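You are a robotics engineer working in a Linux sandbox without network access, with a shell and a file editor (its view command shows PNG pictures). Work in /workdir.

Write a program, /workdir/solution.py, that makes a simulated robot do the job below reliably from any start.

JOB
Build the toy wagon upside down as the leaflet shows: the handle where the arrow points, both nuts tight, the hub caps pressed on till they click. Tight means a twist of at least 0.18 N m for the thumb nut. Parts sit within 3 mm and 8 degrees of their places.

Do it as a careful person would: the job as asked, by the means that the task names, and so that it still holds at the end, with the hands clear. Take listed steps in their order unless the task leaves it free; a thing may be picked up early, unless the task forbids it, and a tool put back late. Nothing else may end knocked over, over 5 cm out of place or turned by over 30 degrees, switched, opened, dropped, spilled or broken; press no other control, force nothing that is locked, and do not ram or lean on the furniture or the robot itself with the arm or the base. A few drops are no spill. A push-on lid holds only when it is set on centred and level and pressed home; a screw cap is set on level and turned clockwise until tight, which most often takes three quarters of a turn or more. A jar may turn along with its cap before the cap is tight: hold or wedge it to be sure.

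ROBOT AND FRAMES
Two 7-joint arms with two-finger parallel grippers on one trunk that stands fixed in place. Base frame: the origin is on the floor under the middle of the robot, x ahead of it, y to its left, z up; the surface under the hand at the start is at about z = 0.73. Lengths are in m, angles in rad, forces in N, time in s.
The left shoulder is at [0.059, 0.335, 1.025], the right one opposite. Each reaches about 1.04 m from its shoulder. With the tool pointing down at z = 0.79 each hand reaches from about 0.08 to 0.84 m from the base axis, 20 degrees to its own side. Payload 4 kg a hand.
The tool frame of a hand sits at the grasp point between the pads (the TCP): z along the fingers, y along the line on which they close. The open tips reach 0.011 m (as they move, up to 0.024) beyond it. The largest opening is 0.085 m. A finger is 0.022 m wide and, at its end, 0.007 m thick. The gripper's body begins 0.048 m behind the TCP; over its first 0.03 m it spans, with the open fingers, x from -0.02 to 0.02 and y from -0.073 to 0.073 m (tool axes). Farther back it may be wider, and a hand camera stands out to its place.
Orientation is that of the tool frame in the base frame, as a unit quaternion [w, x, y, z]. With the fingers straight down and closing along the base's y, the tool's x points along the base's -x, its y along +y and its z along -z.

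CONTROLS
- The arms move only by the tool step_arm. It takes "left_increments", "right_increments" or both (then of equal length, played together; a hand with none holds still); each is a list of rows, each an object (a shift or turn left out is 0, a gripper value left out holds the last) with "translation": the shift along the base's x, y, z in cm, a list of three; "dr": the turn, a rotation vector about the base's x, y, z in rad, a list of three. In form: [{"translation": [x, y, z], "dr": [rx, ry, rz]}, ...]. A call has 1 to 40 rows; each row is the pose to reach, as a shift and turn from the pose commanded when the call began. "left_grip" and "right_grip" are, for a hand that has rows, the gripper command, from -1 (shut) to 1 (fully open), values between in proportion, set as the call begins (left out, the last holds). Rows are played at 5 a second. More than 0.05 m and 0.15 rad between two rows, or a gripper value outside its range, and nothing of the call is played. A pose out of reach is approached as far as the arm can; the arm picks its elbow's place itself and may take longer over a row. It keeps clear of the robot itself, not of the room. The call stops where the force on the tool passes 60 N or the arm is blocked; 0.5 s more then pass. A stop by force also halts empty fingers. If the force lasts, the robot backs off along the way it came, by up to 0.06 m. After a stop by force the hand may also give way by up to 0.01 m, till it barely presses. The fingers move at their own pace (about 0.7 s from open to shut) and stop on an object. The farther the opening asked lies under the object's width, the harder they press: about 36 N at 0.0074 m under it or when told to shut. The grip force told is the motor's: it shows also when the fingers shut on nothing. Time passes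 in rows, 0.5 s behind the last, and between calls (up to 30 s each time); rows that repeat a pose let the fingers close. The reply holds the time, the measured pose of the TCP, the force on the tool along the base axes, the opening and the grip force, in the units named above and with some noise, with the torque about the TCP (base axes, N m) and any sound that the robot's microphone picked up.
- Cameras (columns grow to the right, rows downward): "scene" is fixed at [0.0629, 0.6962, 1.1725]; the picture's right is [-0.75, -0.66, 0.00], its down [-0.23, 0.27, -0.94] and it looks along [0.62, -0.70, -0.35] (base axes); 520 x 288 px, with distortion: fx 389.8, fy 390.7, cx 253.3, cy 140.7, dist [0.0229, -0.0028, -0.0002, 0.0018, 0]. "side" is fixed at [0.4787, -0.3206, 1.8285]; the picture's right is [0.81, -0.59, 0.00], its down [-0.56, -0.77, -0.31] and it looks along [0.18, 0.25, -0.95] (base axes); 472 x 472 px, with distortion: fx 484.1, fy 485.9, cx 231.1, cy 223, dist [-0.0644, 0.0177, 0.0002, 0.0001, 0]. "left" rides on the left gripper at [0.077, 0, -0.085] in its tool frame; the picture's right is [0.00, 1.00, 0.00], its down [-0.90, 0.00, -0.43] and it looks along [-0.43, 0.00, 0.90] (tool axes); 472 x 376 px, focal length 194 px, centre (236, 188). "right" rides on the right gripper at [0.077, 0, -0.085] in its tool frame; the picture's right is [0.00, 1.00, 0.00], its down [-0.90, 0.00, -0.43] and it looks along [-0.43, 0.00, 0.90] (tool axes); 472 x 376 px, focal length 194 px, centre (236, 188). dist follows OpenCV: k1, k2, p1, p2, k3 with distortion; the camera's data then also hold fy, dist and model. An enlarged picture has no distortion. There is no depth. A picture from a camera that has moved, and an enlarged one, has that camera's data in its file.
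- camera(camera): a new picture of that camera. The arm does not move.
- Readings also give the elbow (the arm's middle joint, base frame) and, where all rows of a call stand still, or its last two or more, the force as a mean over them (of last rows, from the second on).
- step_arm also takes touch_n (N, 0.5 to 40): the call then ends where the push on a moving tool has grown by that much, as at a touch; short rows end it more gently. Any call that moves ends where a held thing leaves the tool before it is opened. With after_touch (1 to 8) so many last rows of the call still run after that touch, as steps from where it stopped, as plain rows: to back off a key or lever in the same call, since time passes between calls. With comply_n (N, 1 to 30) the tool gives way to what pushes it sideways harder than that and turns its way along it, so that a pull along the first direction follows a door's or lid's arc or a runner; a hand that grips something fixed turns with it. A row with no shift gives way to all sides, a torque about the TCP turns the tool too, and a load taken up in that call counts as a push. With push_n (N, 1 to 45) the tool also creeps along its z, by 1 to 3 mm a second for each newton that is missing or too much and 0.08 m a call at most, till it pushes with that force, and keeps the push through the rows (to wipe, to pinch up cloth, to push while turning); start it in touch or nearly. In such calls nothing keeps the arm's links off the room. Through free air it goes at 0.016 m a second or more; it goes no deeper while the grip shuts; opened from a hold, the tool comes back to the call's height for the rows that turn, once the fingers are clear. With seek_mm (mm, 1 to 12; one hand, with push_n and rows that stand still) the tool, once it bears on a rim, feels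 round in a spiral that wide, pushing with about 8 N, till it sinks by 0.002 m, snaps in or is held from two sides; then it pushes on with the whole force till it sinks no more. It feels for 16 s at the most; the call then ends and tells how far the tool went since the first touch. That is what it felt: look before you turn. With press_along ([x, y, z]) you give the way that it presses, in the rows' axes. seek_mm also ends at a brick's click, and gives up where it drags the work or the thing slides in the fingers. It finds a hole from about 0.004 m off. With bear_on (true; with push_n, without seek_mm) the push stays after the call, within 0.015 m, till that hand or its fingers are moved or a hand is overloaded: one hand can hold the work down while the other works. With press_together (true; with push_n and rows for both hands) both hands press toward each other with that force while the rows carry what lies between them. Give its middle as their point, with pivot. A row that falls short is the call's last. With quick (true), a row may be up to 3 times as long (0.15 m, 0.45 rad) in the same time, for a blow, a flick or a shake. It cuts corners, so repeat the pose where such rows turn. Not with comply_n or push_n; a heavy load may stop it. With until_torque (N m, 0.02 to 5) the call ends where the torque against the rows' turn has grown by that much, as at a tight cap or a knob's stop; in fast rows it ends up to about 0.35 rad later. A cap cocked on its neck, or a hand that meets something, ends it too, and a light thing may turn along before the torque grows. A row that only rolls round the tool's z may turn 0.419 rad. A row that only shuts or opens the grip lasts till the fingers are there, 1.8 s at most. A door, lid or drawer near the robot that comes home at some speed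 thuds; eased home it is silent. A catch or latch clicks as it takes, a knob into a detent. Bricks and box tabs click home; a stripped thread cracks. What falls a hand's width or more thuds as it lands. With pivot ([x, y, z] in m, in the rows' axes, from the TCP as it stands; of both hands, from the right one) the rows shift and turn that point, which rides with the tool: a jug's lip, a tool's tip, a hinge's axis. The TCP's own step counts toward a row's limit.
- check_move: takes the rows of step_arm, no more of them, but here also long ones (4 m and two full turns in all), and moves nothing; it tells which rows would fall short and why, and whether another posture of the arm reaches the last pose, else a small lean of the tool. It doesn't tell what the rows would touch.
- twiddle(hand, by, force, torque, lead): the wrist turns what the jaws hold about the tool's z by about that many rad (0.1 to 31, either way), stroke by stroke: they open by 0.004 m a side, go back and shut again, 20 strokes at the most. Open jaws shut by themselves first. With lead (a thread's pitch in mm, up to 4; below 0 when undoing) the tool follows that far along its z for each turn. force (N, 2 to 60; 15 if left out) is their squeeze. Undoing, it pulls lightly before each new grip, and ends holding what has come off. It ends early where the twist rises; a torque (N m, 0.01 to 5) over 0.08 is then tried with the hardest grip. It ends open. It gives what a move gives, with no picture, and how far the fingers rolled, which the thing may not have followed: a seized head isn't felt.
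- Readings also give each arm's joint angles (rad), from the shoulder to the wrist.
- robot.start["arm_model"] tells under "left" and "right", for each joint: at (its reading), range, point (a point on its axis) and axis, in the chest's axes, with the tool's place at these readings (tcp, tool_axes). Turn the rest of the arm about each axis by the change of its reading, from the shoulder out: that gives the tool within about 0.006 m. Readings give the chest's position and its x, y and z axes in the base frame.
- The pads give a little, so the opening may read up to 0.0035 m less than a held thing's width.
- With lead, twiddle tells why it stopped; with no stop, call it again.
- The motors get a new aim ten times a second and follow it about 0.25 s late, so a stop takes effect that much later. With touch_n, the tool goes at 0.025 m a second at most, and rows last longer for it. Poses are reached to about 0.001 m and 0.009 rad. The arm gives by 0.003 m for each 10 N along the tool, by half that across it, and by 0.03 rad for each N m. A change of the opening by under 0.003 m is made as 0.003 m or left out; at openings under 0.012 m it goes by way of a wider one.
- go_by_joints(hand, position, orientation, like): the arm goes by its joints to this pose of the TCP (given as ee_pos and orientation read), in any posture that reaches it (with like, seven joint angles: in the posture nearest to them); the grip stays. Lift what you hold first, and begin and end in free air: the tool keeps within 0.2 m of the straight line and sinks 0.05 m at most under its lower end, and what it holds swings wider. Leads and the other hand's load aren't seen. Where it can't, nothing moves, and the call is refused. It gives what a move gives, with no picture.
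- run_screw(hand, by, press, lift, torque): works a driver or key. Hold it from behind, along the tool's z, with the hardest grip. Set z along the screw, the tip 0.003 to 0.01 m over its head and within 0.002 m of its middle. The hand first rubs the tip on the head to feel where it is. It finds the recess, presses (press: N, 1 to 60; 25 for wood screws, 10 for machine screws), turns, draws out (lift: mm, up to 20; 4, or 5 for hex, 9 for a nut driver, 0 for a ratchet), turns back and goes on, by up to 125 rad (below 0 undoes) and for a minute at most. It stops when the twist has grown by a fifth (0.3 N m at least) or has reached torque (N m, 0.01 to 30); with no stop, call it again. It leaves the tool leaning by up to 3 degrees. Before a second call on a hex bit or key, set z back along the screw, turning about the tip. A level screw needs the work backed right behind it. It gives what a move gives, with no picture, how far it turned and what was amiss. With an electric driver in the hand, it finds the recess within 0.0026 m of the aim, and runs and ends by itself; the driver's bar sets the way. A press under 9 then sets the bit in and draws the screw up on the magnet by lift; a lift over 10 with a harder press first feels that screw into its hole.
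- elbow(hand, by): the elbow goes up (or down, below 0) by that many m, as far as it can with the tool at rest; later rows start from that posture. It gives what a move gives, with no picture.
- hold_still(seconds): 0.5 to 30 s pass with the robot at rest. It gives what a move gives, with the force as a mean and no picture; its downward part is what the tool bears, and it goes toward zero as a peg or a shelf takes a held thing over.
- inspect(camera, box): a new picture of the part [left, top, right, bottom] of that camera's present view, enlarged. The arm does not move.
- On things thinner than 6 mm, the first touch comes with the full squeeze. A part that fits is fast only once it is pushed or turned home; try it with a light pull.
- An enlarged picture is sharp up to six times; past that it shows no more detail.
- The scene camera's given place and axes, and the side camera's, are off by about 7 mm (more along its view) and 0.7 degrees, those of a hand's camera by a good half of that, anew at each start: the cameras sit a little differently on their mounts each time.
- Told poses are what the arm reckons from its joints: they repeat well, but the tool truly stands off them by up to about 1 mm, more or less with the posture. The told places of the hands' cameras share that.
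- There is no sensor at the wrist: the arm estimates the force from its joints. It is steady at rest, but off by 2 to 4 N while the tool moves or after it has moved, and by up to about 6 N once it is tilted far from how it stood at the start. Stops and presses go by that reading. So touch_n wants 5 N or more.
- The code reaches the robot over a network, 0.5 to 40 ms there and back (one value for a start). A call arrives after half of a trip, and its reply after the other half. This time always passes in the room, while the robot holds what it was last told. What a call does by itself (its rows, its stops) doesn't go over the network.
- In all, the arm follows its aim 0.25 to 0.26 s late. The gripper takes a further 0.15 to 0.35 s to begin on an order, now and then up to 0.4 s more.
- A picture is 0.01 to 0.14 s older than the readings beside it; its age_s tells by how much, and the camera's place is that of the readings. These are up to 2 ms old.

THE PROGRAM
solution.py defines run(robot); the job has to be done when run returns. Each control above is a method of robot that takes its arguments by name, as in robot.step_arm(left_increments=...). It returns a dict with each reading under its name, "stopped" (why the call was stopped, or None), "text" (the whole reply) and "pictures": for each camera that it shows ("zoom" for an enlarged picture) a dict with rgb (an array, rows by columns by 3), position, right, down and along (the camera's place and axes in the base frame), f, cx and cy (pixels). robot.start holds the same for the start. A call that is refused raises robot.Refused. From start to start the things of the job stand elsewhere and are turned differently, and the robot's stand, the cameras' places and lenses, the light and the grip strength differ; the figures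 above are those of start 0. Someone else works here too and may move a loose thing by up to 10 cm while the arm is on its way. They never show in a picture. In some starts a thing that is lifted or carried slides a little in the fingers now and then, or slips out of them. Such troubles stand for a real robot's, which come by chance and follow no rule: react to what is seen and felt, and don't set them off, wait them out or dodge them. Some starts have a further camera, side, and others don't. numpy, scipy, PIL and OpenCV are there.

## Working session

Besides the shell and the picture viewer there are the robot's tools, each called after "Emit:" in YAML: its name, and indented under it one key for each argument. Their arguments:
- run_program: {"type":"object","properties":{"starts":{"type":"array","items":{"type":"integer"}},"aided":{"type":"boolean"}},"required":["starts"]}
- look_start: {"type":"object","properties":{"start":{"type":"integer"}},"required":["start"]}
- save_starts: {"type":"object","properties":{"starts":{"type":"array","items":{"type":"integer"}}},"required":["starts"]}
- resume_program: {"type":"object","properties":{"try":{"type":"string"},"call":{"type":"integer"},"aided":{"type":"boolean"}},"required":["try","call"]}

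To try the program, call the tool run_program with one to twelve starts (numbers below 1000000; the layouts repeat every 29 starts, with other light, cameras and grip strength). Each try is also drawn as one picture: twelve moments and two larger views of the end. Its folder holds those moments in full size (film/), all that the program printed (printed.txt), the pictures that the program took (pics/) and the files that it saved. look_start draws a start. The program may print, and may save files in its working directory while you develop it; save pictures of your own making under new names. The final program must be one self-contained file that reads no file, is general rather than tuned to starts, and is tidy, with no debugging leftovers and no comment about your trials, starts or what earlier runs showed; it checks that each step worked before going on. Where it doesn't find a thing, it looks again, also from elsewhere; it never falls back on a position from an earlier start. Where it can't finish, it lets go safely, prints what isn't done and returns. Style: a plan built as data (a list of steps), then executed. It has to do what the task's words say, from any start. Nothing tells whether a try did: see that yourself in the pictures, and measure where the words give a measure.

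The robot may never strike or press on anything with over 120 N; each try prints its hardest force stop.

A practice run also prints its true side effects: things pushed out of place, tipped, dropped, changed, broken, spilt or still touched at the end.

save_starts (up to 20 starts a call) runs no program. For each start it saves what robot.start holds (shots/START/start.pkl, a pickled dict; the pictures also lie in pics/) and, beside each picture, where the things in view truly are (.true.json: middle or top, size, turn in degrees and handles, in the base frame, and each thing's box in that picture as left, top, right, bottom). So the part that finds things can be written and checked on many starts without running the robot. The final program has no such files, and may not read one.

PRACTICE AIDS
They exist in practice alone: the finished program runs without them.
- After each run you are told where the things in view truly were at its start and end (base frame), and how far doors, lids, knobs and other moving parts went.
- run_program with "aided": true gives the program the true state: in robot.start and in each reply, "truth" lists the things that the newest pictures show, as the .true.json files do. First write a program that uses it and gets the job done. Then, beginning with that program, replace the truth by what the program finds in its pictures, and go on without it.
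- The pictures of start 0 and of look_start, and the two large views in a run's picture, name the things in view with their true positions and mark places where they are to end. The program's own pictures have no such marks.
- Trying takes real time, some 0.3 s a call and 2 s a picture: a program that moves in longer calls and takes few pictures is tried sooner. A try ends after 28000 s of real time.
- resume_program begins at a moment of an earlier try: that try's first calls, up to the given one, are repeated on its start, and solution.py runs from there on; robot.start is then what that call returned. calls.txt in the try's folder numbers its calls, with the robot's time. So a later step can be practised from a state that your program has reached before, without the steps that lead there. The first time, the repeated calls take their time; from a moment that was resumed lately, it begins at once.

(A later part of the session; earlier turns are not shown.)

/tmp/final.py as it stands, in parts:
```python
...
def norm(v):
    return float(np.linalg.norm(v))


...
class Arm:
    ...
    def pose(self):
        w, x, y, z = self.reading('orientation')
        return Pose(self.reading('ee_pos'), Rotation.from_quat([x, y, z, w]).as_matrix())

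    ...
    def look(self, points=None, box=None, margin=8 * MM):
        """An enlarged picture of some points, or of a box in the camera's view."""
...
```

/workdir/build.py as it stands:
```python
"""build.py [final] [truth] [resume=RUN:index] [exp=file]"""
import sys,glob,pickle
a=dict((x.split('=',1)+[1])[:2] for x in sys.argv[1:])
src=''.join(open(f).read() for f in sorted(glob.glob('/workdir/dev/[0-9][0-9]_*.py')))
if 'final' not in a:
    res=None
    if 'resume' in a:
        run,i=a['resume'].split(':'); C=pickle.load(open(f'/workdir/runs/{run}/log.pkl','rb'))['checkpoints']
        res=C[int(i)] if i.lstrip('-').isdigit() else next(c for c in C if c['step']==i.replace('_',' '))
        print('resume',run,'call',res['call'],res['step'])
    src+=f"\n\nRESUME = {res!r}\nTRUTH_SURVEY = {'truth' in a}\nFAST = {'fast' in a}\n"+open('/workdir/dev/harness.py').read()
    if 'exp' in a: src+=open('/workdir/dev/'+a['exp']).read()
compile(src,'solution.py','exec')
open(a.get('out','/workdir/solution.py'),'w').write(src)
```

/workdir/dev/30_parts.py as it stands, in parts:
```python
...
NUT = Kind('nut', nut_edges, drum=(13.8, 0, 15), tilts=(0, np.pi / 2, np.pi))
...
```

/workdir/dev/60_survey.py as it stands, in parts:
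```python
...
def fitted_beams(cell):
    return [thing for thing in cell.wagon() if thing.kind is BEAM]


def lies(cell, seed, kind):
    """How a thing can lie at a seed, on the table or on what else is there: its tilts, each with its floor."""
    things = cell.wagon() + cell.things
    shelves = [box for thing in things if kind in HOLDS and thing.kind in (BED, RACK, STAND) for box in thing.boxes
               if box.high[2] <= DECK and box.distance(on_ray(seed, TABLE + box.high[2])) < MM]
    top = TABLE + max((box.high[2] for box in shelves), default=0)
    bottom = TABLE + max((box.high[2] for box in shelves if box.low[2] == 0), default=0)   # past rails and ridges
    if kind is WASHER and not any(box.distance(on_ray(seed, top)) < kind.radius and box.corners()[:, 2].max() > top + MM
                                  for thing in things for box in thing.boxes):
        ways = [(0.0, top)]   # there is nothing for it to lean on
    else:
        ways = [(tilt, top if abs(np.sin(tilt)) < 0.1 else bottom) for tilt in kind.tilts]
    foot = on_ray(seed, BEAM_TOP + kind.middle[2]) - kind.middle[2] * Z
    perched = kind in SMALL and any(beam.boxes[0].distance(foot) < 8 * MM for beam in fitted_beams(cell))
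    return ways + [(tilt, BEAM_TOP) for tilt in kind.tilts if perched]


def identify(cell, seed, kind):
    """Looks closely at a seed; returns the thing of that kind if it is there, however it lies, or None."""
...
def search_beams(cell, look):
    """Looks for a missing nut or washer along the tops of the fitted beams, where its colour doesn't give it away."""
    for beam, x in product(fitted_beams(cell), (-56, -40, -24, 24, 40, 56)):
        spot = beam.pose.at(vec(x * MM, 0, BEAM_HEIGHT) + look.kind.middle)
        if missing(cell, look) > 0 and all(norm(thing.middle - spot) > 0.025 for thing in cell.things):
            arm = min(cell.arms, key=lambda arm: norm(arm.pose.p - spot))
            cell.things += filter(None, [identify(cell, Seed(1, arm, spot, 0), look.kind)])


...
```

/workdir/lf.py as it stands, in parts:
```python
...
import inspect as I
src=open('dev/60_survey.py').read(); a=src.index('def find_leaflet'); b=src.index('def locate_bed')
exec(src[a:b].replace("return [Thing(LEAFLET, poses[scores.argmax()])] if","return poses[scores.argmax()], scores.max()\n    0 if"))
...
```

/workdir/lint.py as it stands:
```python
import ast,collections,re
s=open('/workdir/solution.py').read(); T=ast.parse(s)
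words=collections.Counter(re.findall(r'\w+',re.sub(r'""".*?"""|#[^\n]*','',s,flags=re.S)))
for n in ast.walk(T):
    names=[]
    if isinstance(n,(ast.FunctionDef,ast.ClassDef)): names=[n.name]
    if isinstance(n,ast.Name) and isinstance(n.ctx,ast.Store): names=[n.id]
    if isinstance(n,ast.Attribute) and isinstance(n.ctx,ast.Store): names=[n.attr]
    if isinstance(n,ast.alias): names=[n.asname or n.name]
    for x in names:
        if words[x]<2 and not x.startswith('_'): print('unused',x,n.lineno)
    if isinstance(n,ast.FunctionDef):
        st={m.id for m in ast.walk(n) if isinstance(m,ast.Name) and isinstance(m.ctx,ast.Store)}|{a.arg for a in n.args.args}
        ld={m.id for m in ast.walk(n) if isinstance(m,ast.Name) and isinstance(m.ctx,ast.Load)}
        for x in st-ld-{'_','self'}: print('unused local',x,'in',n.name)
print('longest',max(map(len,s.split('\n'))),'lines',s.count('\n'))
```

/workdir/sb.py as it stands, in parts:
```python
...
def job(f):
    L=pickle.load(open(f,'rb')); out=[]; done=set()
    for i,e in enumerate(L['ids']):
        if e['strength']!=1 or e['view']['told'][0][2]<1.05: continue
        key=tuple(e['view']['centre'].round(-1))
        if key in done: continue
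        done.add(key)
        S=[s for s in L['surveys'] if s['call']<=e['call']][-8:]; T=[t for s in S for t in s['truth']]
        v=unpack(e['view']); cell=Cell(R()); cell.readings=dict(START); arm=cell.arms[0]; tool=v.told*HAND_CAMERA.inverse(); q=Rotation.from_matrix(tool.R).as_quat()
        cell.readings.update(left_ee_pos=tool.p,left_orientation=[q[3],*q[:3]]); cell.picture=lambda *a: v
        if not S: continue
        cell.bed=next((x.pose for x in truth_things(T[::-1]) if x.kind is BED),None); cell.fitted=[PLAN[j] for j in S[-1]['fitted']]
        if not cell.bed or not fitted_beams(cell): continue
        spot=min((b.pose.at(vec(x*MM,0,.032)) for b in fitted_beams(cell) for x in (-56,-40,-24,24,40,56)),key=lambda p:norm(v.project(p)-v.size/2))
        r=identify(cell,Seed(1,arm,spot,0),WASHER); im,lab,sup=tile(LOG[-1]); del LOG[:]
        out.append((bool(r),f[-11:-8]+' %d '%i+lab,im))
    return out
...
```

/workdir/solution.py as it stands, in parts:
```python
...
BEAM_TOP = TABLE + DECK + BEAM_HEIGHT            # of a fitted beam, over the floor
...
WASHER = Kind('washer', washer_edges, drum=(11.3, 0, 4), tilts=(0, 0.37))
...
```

```bash
cd /workdir && cat dev/80_skills.py
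```

```text
# ---------------------------------------------------------------- handling parts

# How far a held part may be off, along and about the tool's axes: as gripped, and if it has slid.
GRIPPED = vec(1.5 * MM, 0.7 * MM, 1.5 * MM, 0.006, 0.006, 0.006)
SLID = vec(6 * MM, 0.7 * MM, 6 * MM, 0.02, 0.2, 0.02)
HOVER = 45 * MM
ASIDE = sorted((0.03 * vec(*steps) for steps in product(range(-4, 5), range(-4, 5), range(3))), key=norm)


def sight(cell, arm, thing, spread, reach=4 * MM):
    """Fits a thing from the nearest place that shows it well, without turning the hand."""
    points, boxes, here = outline_points(thing.kind.edges, thing.pose), cell.neighbours(thing), arm.pose
    cloud = np.concatenate([cell.cloud(), cell.other(arm).cloud])
    best = (cell.in_sight(arm, here, points, boxes) + 0.1, None)
    for shift in ASIDE:
        if best[0] > 1 - 3 * norm(shift):
            break
        tool = here.shifted(shift)
        score = cell.in_sight(arm, tool, points, boxes) - 3 * norm(shift)
        if score > best[0] and arm.ease(tool) > 0 and cell.room(arm, tool, cloud) > 12 * MM:
            best = (score, tool)
    if best[1] is not None:
        cell.travel(arm, best[1])
    return fit_shape([cell.picture(arm, points, reach + 2 * MM, boxes)], thing.kind.edges, thing.pose, spread, reach)


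def trusted(fit, kind):
    if fit.support < GOOD_FIT:
        raise Trouble(f'the {kind.name} is not where it was seen')
    return fit.pose


def close_look(cell, transfer):
    """Where the thing to be taken truly lies; if it lies otherwise than it seemed from afar, that is noted."""
    arm, thing, kind = transfer.arm, transfer.thing, transfer.thing.kind
    fit = sight(cell, arm, Thing(kind, transfer.pose), lying_spread(kind, transfer.pose), 8 * MM)
    cell.things = [other for other in cell.things if other is not thing]
    found = fit.support < 0.8 and thing.seed and identify(cell, Seed(1, arm, thing.middle, thing.pose.yaw), kind)
    tilted = found and max(twin.z @ fit.pose.z for twin in twins(kind, found.pose)) < 0.99
    if found and fit.support < GOOD_FIT or tilted and sight(cell, arm, found, lying_spread(kind, found.pose)).support > fit.support:
        cell.things.append(Thing(kind, found.pose, thing.seed))
        raise Trouble(f'the {kind.name} lies otherwise than it seemed')
    cell.misses += [thing] * (fit.support < GOOD_FIT)
    return trusted(fit, kind)


def grasp(cell, transfer):
    """Shuts the fingers on a thing in the planned hold; returns its pose once they have centred it."""
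    arm, kind, hold = transfer.arm, transfer.thing.kind, transfer.hold
    arm.grip(min(hold.span + 8 * MM * (kind is WHEEL), OPEN))
    cell.travel(arm, (transfer.pose * hold.tool).shifted(HOVER * Z))
    pose = close_look(cell, transfer)
    tool = pose * hold.tool
    if norm(arm.pose.p - tool.p - HOVER * Z) > 0.015:
        cell.travel(arm, tool.shifted(HOVER * Z))
    if arm.creep(tool.shifted((HOVER - 5 * MM) * Z), tool.shifted(4 * MM * Z)) or arm.creep(tool.shifted(-hold.sink * pose.z)):
        raise Trouble(f'the fingers met something on the way to the {kind.name}')
    arm.grip(0)
    if abs(arm.opening - hold.width + 1.5 * MM) > 4 * MM:
        raise Trouble(f'the fingers did not close on the {kind.name}')
    return pose.shifted((arm.pose.p - tool.p) @ arm.pose.y * arm.pose.y)


def pick(cell, transfer):
    arm = transfer.arm
    arm.source = grasp(cell, transfer)
    arm.width = arm.opening
    arm.load = Thing(transfer.thing.kind, arm.pose.inverse() * arm.source)
    arm.move(arm.pose.shifted(20 * MM * Z), 0.05)


def check_load(cell, arm):
    """Looks how the part now sits in the fingers."""
    kind, tool = arm.load.kind, arm.pose
    pose, axes, arm.load = tool * arm.load.pose, arm.load.pose.R, None
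    view = cell.picture(arm, outline_points(kind.edges, pose), 7 * MM)
    fit = None
    for spread, reach in ((GRIPPED, 2 * MM), (SLID, 7 * MM)):
        trial = fit_shape([view], kind.edges, pose, own_spread(kind, spread, axes), reach)
        fit = trial if fit is None or trial.support > fit.support + 0.22 else fit
    arm.load = Thing(kind, tool.inverse() * (pose if fit.support < GOOD_FIT else fit.pose))
    if fit.support < GOOD_FIT:
        raise Trouble(f'the {kind.name} sits askew in the fingers')


def let_go(arm, away=Z):
    """Opens the fingers a little and draws them clear."""
    arm.load = None
    arm.grip(min(arm.opening + 2 * CLEAR + 2 * MM, OPEN))
    arm.move(arm.pose.shifted(35 * MM * away), 0.06)


def set_down(cell, arm, target):
    """Puts the held part on the table."""
    cell.travel(arm, (target * arm.load.pose.inverse()).shifted(25 * MM * Z))
    with suppress(Trouble):
        check_load(cell, arm)
    tool = target * arm.load.pose.inverse()
    arm.creep(tool.shifted(20 * MM * Z), tool, touch=6)
    cell.things.append(Thing(arm.load.kind, target))
    let_go(arm)


def carry_out(cell, transfer):
    pick(cell, transfer)
    set_down(cell, transfer.arm, transfer.target)
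    cell.park(transfer.arm)


# ---------------------------------------------------------------- bringing the bed within reach

WORKPLACE = upright(vec(0.598, -0.015, TABLE))


def bed_in_reach(bed, slack=1.0):
    return norm(bed.p - WORKPLACE.p) < 15 * MM * slack and abs(bed.yaw) < 0.1 * slack


def towed(bed, end):
    """The poses that the bed goes through when one bolt is drawn straight to its spot at the workplace."""
    bolt = BOLT_X[end] * X
    start, goal = bed.at(bolt), WORKPLACE.at(bolt)
    trail = -np.sign(bolt[0]) * 0.17 * X   # the point that follows the bolt like a trailer's axle
    poses = [bed]
    for spot in np.linspace(start, goal, int(norm(goal - start) / 0.01) + 2)[1:]:
        yaw = bearing((spot - poses[-1].at(bolt + trail)) * np.sign(bolt[0]))
        poses.append(upright(spot, yaw) * Pose(-bolt))
    return poses


def tows(bed):
    """The bolts to draw, one after the other, to bring the bed to the workplace, each with the bed's way."""
    found = []
    while not bed_in_reach(bed) and len(found) < 4:
        off = {end: norm(bed.at(x * X) - WORKPLACE.at(x * X)) for end, x in BOLT_X.items()}
        end = 'rear' if off['rear'] > 0.02 and bed.at(BOLT_X['rear'] * X)[0] > 0.54 else max(off, key=off.get)
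        found.append((end, towed(bed, end)))
        bed = found[-1][1][-1]
    return found


def slide_bed(cell, end):
    """Draws the bed by one of its bolts to the workplace."""
    bolt, cloud = BOLT_X[end] * X, np.concatenate([thing.cloud for thing in cell.things])
    options = []
    for arm, hold in product(cell.arms, BOLT_HOLDS):
        tools = [hold.tool.shifted(bed.at(bolt)) for bed in (cell.bed, WORKPLACE)]
        ease = min(arm.ease(tool.shifted(h * Z)) for tool in tools for h in (0, 0.07))
        if ease > 0 and min(clearance(tool, 0.03, cloud) for tool in arm.path(*tools, 0.02) + tools) > 10 * MM:
            options.append((ease - hold.cost - 0.2 * abs(arm.wrist_joints(tools[0])[2]), arm, hold))
    if not options:
        raise Trouble('no hand can take the bed by a bolt')
    _, arm, hold = max(options, key=lambda option: option[0])
    arm.grip(0.03)
    cell.travel(arm, hold.tool.shifted(cell.bed.at(bolt) + 0.06 * Z))
    cell.bed = flat(trusted(sight(cell, arm, Thing(BED, cell.bed), ON_TABLE), BED))
    arm.move(hold.tool.shifted(cell.bed.at(bolt) + 0.06 * Z))
    arm.move(hold.tool.shifted(cell.bed.at(bolt)), 0.06)
    arm.grip(0)
    arm.move(hold.tool.shifted(WORKPLACE.at(bolt)), 0.05)
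    cell.bed = towed(cell.bed, end)[-1]
    let_go(arm)
    survey(cell)


def haul(cell, transfer):
    """Slides the partly built wagon over the table."""
    if transfer is None:
        raise Trouble('no hand can move the wagon')
    arm, beam = transfer.arm, grasp(cell, transfer)
    arm.move(transfer.target.shifted((beam.p - transfer.target.p) * Z) * beam.inverse() * arm.pose, 0.04)
    cell.bed = flat(transfer.target * transfer.pose.inverse() * cell.bed)
    let_go(arm)
    survey(cell)


# ---------------------------------------------------------------- fitting parts

STAND_OFF = 8 * MM     # how far off the wagon a helping hand comes down
TIGHT = 0.3            # N m
DRAG = 3 * MM          # how far the arm gives when a part rubs on its axle
GIVE = 0.8 * MM        # how far a hand's aim lies beyond what it presses sideways, for each newton
WHEEL_SAG = 0.4 * MM   # how far a wheel hangs below the middle of its axle
BEAM_EDGE = 12 * MM * X   # where the handle leaves its beam
SPINNING_HAND = np.concatenate([drum_cloud(0.077, -0.083, 0.024), drum_cloud(0.107, -0.3, -0.083)])
ON_WAGON = vec(3 * MM, 3 * MM, 0.7 * MM, 0.005, 0.005, 0.03)   # how far off a fitted beam may be
BY_THE_WAGON = mm_box((-125, -115, 0), (95, 115, 100))


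def landmark(step):
    """The part of the wagon by which a step's part is lined up: its kind, its pose on the bed, and its spread."""
    if step.kind is WHEEL:
        return BEAM, Step(BEAM, step.end).slot, ON_WAGON
    if step.kind is CAP:
        return WHEEL, Step(WHEEL, step.end, step.side).slot, vec(2 * MM, 3 * MM, 2 * MM, 0.03, 0.03, 0.03)
    return BED, Pose(), ON_TABLE


def line_up(cell, arm, step, slot):
    """Brings the held part just before its bolt or axle, and returns where its slot is as this camera sees it."""
    def before(slot, lead=LEAD_IN):
        return slot.shifted((step.travel + lead) * slot.z) * arm.load.pose.inverse()

    cell.travel(arm, before(cell.bed * slot))
    kind, place, spread = landmark(step)
    pose = trusted(sight(cell, arm, Thing(kind, cell.bed * place), own_spread(kind, spread)), kind)
    if kind is WHEEL:
        off = pose.p + WHEEL_SAG * Z - cell.bed.at(place.p)
        seen = (cell.bed * slot).shifted(off - off @ cell.bed.y * cell.bed.y)
    else:
        seen = pose * place.inverse() * slot
    if norm(arm.pose.p - before(seen).p) > 0.015:
        cell.travel(arm, before(seen))
    check_load(cell, arm)
    arm.creep(before(seen, 6 * MM))
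    return seen


def push_on(cell, arm, step, slot, short):
    """Slides the held part along its bolt or axle till it is short of its place by so much."""
    slot = line_up(cell, arm, step, slot)
    tool, way = slot.shifted(short * slot.z) * arm.load.pose.inverse(), step.travel - short
    beyond = DRAG if step.side or step.kind is NUT else 0
    met = arm.creep(tool.shifted((way + 2 * MM) * slot.z), tool.shifted(-beyond * slot.z), touch=6, step=min(way / 3, 4 * MM))
    left = (arm.pose.p - tool.p) @ slot.z
    if left > min((0.2 if met and step.kind is not NUT else 0.6) * way, 6 * MM):
        arm.move(tool.shifted((way + LEAD_IN) * slot.z), 0.05)
        raise Trouble(f'the {step} stuck {left / MM:.0f} mm short')


def brace(cell, arm, tools, way, keep_off):
    """Brings an arm's shut fingers just before the wagon, to go on along a way, at the best of some poses."""
    cloud = cell.cloud()

    def score(tool):
        before = tool.shifted(-STAND_OFF * way)
        ease = min(arm.ease(tool), arm.ease(before.shifted(0.04 * Z)))
        room = ease > 0 and min(clearance(before, 0, cloud) / (5 * MM), clearance(tool, 0, keep_off) / (25 * MM), 1)
        return ease + 2 * room if room > 0.3 else -1

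    tool = max(tools, key=score)
    if score(tool) < 0:
        raise Trouble(f'the {arm.name} hand has no room to hold the wagon')
    arm.grip(0)
    cell.travel(arm, tool.shifted(-STAND_OFF * way))
    return tool


def hold_down(cell, arm, step):
    """Presses the bed onto the table, away from the nut that the other hand is to turn."""
    away = -np.sign(BOLT_X[step.end])
    tools = [cell.bed * pinch((away * x, arm.side * 42, DECK / MM), lean, 0, heading=heading - arm.side * np.pi / 2).tool
             for x in (30, 10, 96) for lean in (0.8, 0.6, 1.0) for heading in (0, 0.35, -0.35, 0.7, -0.7)]
    tool = brace(cell, arm, tools, -Z, cell.other(arm).pose.at(SPINNING_HAND))
    if not arm.creep(tool.shifted(-12 * MM * Z), touch=6, step=2 * MM):
        raise Trouble('the fingers did not meet the bed')
    arm.play([arm.pose] * 8, push_n=14, press_along=[0, 0, -1], bear_on=True)


def back_up(cell, arm, end):
    """Stands an arm's shut fingers just beyond its own end of an axle."""
    cap = Step(CAP, end, arm.name)
    length = CAPPED_END + SNAP * (cap not in cell.fast) if cap in cell.fitted else AXLE_END
    spot = vec(BOLT_X[end], arm.side * (length + PAD + 1 * MM), DECK + AXLE_HEIGHT - 12 * MM) / MM
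    tool = cell.bed * pinch(spot, 0.0, 0, heading=arm.side * np.pi / 2).tool
    arm.creep(brace(cell, arm, [tool], -arm.side * cell.bed.y, cell.other(arm).cloud))


def oppose(cell, arm, step):
    """Stands the other hand at the far end of a step's axle."""
    if arm.side * arm.pose.p[1] < 0.05:
        cell.travel(arm, arm.park)
    back_up(cell, cell.other(arm), step.end)


def stand_back(cell, arm):
    arm.move(arm.pose.shifted(12 * MM * arm.side * cell.bed.y), 0.05)


def tighten(cell, arm, step):
    """Screws down the nut between the fingers while the other hand keeps the bed from turning along."""
    helper, arm.load = cell.other(arm), None
    hold_down(cell, helper, step)
    for _ in range(5):
        stopped = cell.call('twiddle', hand=arm.name, by=25, torque=TIGHT, lead=PITCH / MM)['stopped']
        if stopped:
            break
    arm.move(arm.pose.shifted(0.04 * Z))
    arm.play(arm.path(arm.pose, Pose(arm.park.p, arm.pose.R), 0.04))
    arm.straighten()
    helper.play([helper.pose.shifted(k * 0.015 * Z) for k in (1, 2, 3)])
    if 'torque asked' not in str(stopped):
        raise Trouble(f'the {step} did not come tight')
    cell.fast.add(step)


def squeeze(cell, step):
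    """With a hand at each end of an axle, presses ever harder till its loose cap clicks."""
    (left, right), clicks = cell.arms, cell.clicks
    for force in (15, 22, 29, 36, 45):
        stopped = cell.call('step_arm', **left.rows([left.pose] * 7), **right.rows([right.pose] * 7), push_n=force,
                            press_together=True, pivot=list((left.pose.p - right.pose.p) / 2))['stopped']
        if stopped or cell.clicks > clicks:
            break
    apart = [t * (GIVE * force + 12 * MM) * cell.bed.y for t in np.linspace(0.1, 1, 10)]
    cell.call('step_arm', **left.rows([left.pose.shifted(d) for d in apart]),
              **right.rows([right.pose.shifted(-d) for d in apart]))
    if cell.clicks == clicks:
        raise Trouble(f'the {step} did not click')
    cell.fast.add(step)


def lay_on(cell, arm, step, slot):
    push_on(cell, arm, step, slot, step.drop)
    cell.fitted.append(step)
    let_go(arm)


def screw_on(cell, arm, step, slot):
    push_on(cell, arm, step, slot, THREAD)
    cell.fitted.append(step)
    tighten(cell, arm, step)


def slide_on(cell, arm, step, slot):
    oppose(cell, arm, step)
    lay_on(cell, arm, step, slot)
    stand_back(cell, cell.other(arm))


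def press_on(cell, arm, step, slot):
    oppose(cell, arm, step)
    clicks = cell.clicks
    push_on(cell, arm, step, slot, SNAP + 1 * MM)
    cell.fitted.append(step)
    let_go(arm, unit(Z + (cell.bed * slot).z))
    if cell.clicks > clicks:
        cell.fast.add(step)
        stand_back(cell, cell.other(arm))
    else:
        back_up(cell, arm, step.end)
        squeeze(cell, step)


SEATING = {BEAM: lay_on, HANDLE: lay_on, WASHER: lay_on, NUT: screw_on, WHEEL: slide_on, CAP: press_on}


def loose(cell, kind):
    """The loose parts of a kind; one that has fallen on or by the wagon has to go first, or it would be built in."""
    parts = [thing for thing in cell.things if thing.kind is kind]
    if not parts:
        raise Trouble(f'no {kind.name} is in sight')
    return [part for part in parts if BY_THE_WAGON.moved(cell.bed).distance(part.middle) < 0] or parts


def candidates(cell, step):
    """The loose parts that may serve for a step, and the ways to fit them; one that bars these has to go first."""
    parts = loose(cell, step.kind)
    for part in [None] + parts:
        ways = fittings(cell, step, part)
        if ways:
            return [part] if part else parts, ways
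    raise Trouble(f'no hand can reach the place of the {step}')


def relocate(cell, parts, ways):
    """Lays one of some parts where it is better taken; a wagon that hems it in is first slid off it."""
    kind, room, next_holds = parts[0].kind, wagon_room(cell.bed), [(arm, hold) for _, arm, hold, _ in ways]
    staging = better_place(cell, parts, HOLDS[kind], next_holds, room)
    siding = None if staging else next(filter(None, (making_room(cell, part) for part in parts)), None)
    if siding:
        haul(cell, siding)
        parts = [min(loose(cell, kind), key=lambda thing: norm(thing.middle - part.middle)) for part in parts]
        staging = better_place(cell, parts, HOLDS[kind], next_holds, room)
    staging = staging or better_place(cell, parts, cramped(HOLDS[kind]), next_holds, room)
    if staging is None:
        raise Trouble(f'no hand can take the {kind.name}')
    carry_out(cell, staging)
    survey(cell)


def take_part(cell, step):
    """Takes the handiest part for a step, if need be by way of better spots; returns the transfer."""
    for _ in range(5):
        parts, ways = candidates(cell, step)
        steady = [part for part in parts if part.kind.drum is not None or part.pose.z[2] > 0.995]
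        transfers = list(filter(None, (direct_transfer(cell, part, ways) for part in steady)))
        if transfers:
            transfer = max(transfers, key=lambda transfer: transfer.score)
            pick(cell, transfer)
            return transfer
        relocate(cell, parts, ways)
        prepare(cell)
    raise Trouble(f'no hand can take the {step.kind.name} the right way')


def fit_part(cell, step):
    transfer = take_part(cell, step)
    arm, slot = transfer.arm, cell.bed.inverse() * transfer.target
    for last_try in (False, False, True):
        try:
            return SEATING[step.kind](cell, arm, step, slot)
        except Trouble:
            if arm.load and not step.side:
                arm.move(arm.pose.shifted(0.05 * Z), 0.05)   # well off the bolt, however the part has slid
            if last_try or not arm.load:
                raise


def mend(cell, step, pose):
    """Finishes a step whose part is on its bolt or axle, but not home."""
    if step.kind is CAP:
        for arm in cell.arms:
            back_up(cell, arm, step.end)
        return squeeze(cell, step)
    cell.fitted.remove(step)
    transfer = direct_transfer(cell, Thing(step.kind, pose), fittings(cell, step))
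    cell.fitted.append(step)
    if transfer is None:
        raise Trouble(f'the {step} is not home, and no hand can take it')
    arm = transfer.arm
    if step.side:
        oppose(cell, arm, step)
    held = grasp(cell, transfer)
    if step.kind is NUT:
        return tighten(cell, arm, step)
    slot = max(twins(step.kind, transfer.target), key=lambda twin: np.trace(twin.R.T @ held.R))
    home = Pose(held.p - ((held.p - slot.p) @ slot.z + DRAG) * slot.z, slot.R)
    arm.creep(home * held.inverse() * arm.pose, touch=6, step=2 * MM)
    let_go(arm)
    if step.side:
        stand_back(cell, cell.other(arm))


def examine(cell, step):
    """Looks for a step's part on the wagon, from several places if it ought to be there; returns its pose, or None."""
    kind, place, expected = step.kind, cell.bed * step.slot, step in cell.fitted
    priors = [place.shifted(out * place.z) for out in np.arange(0, min(step.travel, 0.03), 4 * MM)]
    if kind is HANDLE:   # until its nut is tight it droops over the beam's edge
        priors += [place.turned(droop * place.y, place.at(BEAM_EDGE)) for droop in (0.04, 0.08, 0.12)]
        priors += [priors[-1].shifted(out * Z) for out in np.arange(4, 20, 4) * MM]
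    points = np.concatenate([outline_points(kind.edges, prior) for prior in priors])
    spread = own_spread(kind, vec(0.7 * MM, 0.7 * MM, 3 * MM, 0.02, 0.02, 0.1))
    for _ in lookouts(cell):
        views = []
        for arm in cell.arms:
            if step.side in (None, arm.name):
                views.append(cell.picture(arm, points, 5 * MM, cell.neighbours(Thing(kind, place))))
                views[-1].camera = views[-1].camera.shifted(-arm.bias)
        fit = max((fit_shape(views, kind.edges, prior, spread, 0) for prior in priors),
                  key=lambda fit: fit.support - 10 * norm(fit.pose.p - place.p))
        seen = fit.support > (0.66 if expected else 0.75)
        if seen or not expected:
            break
    for arm in cell.arms:
        cell.park(arm)
    return fit.pose if seen else None


def is_home(cell, step, pose):
    """Whether a part that shows at a pose on the wagon needs nothing more; its nut will bring a washer down."""
    if pose is None or step.kind in (NUT, CAP) and step not in cell.fast:
        return False
    place = cell.bed * step.slot
    turned = step.kind.drum is None and abs(wrap(pose.yaw - place.yaw)) > 0.1
    seat = BEAM_EDGE * (step.kind is HANDLE)
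    return step.kind is WASHER or norm(pose.at(seat) - place.at(seat)) < 3 * MM and not turned


def wagon_room(bed):
    """The space that the finished wagon and the hands at its axles need."""
    return [mm_box((-125, -125, -5), (125, 125, 100)).moved(bed), mm_box((0, -70, -5), (330, 70, 100)).moved(bed)]
```

View /tmp/a.png

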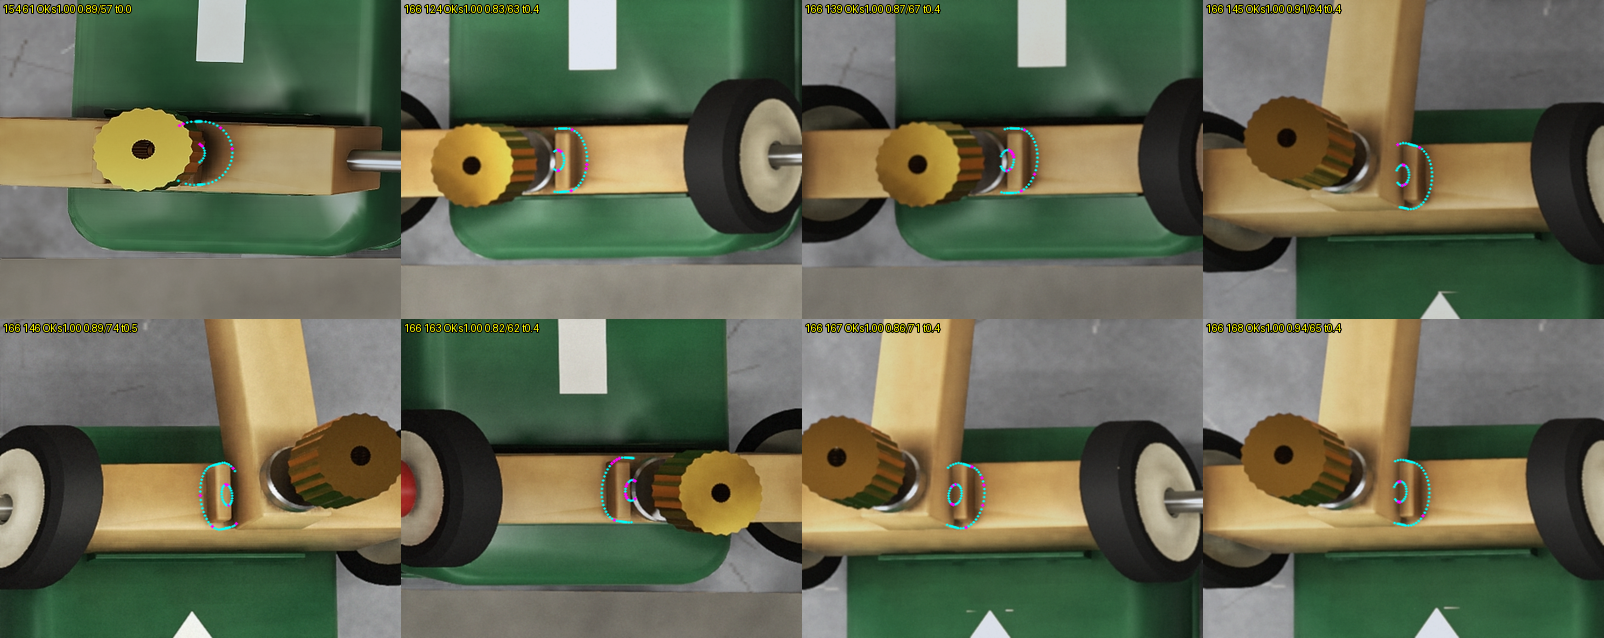

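```bash
cd /workdir && python - <<'E'
s=open('dev/60_survey.py').read()
old="""    for beam, x in product(fitted_beams(cell), (-56, -40, -24, 24, 40, 56)):
"""
new="""    places = (-56, -40, 40, 56) + (-24, 24) * (look.kind is NUT)   # a rib looks too much like a washer
    for beam, x in product(fitted_beams(cell), places):
"""
assert old in s
open('dev/60_survey.py','w').write(s.replace(old,new))
s=open('sb.py').read()
s=s.replace("        r=identify(","        if min(norm((spot-b.pose.p)[:2]) for b in fitted_beams(cell))<.03: continue\n        r=identify(")
open('sb.py','w').write(s)
E
time timeout 570 python sb.py
```

```text
1 of 140 ['168 82 OK s1.00 0.87/63 t0.4']
real	1m36.876s
user	2m16.065s
sys	0m1.832s
```

View /tmp/a.png

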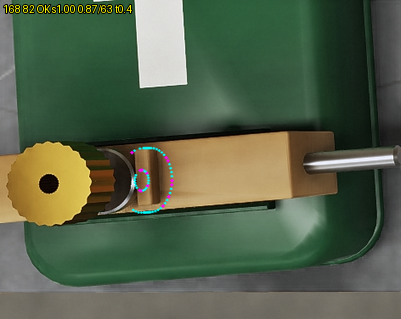

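```bash
cd /workdir && python - <<'E'
s=open('dev/60_survey.py').read()
old="""    return ways + [(tilt, BEAM_TOP) for tilt in kind.tilts if perched]
"""
new="""    return ways + [(tilt, BEAM_TOP) for tilt in kind.tilts if perched and (tilt == 0 or kind is not WASHER)]
"""
assert old in s
open('dev/60_survey.py','w').write(s.replace(old,new))
E
time timeout 570 python sb.py; python build.py final && python lint.py; wc solution.py; grep -n -i -E "truth|aided|debug|pickle|open\(|start [0-9]|TODO" solution.py
```

```text
0 of 140 []
unused local eye in bed_edges
unused run 1926
longest 132 lines 1933
 1933 12396 92780 solution.py
real	0m33.510s
user	0m47.984s
sys	0m1.768s
```

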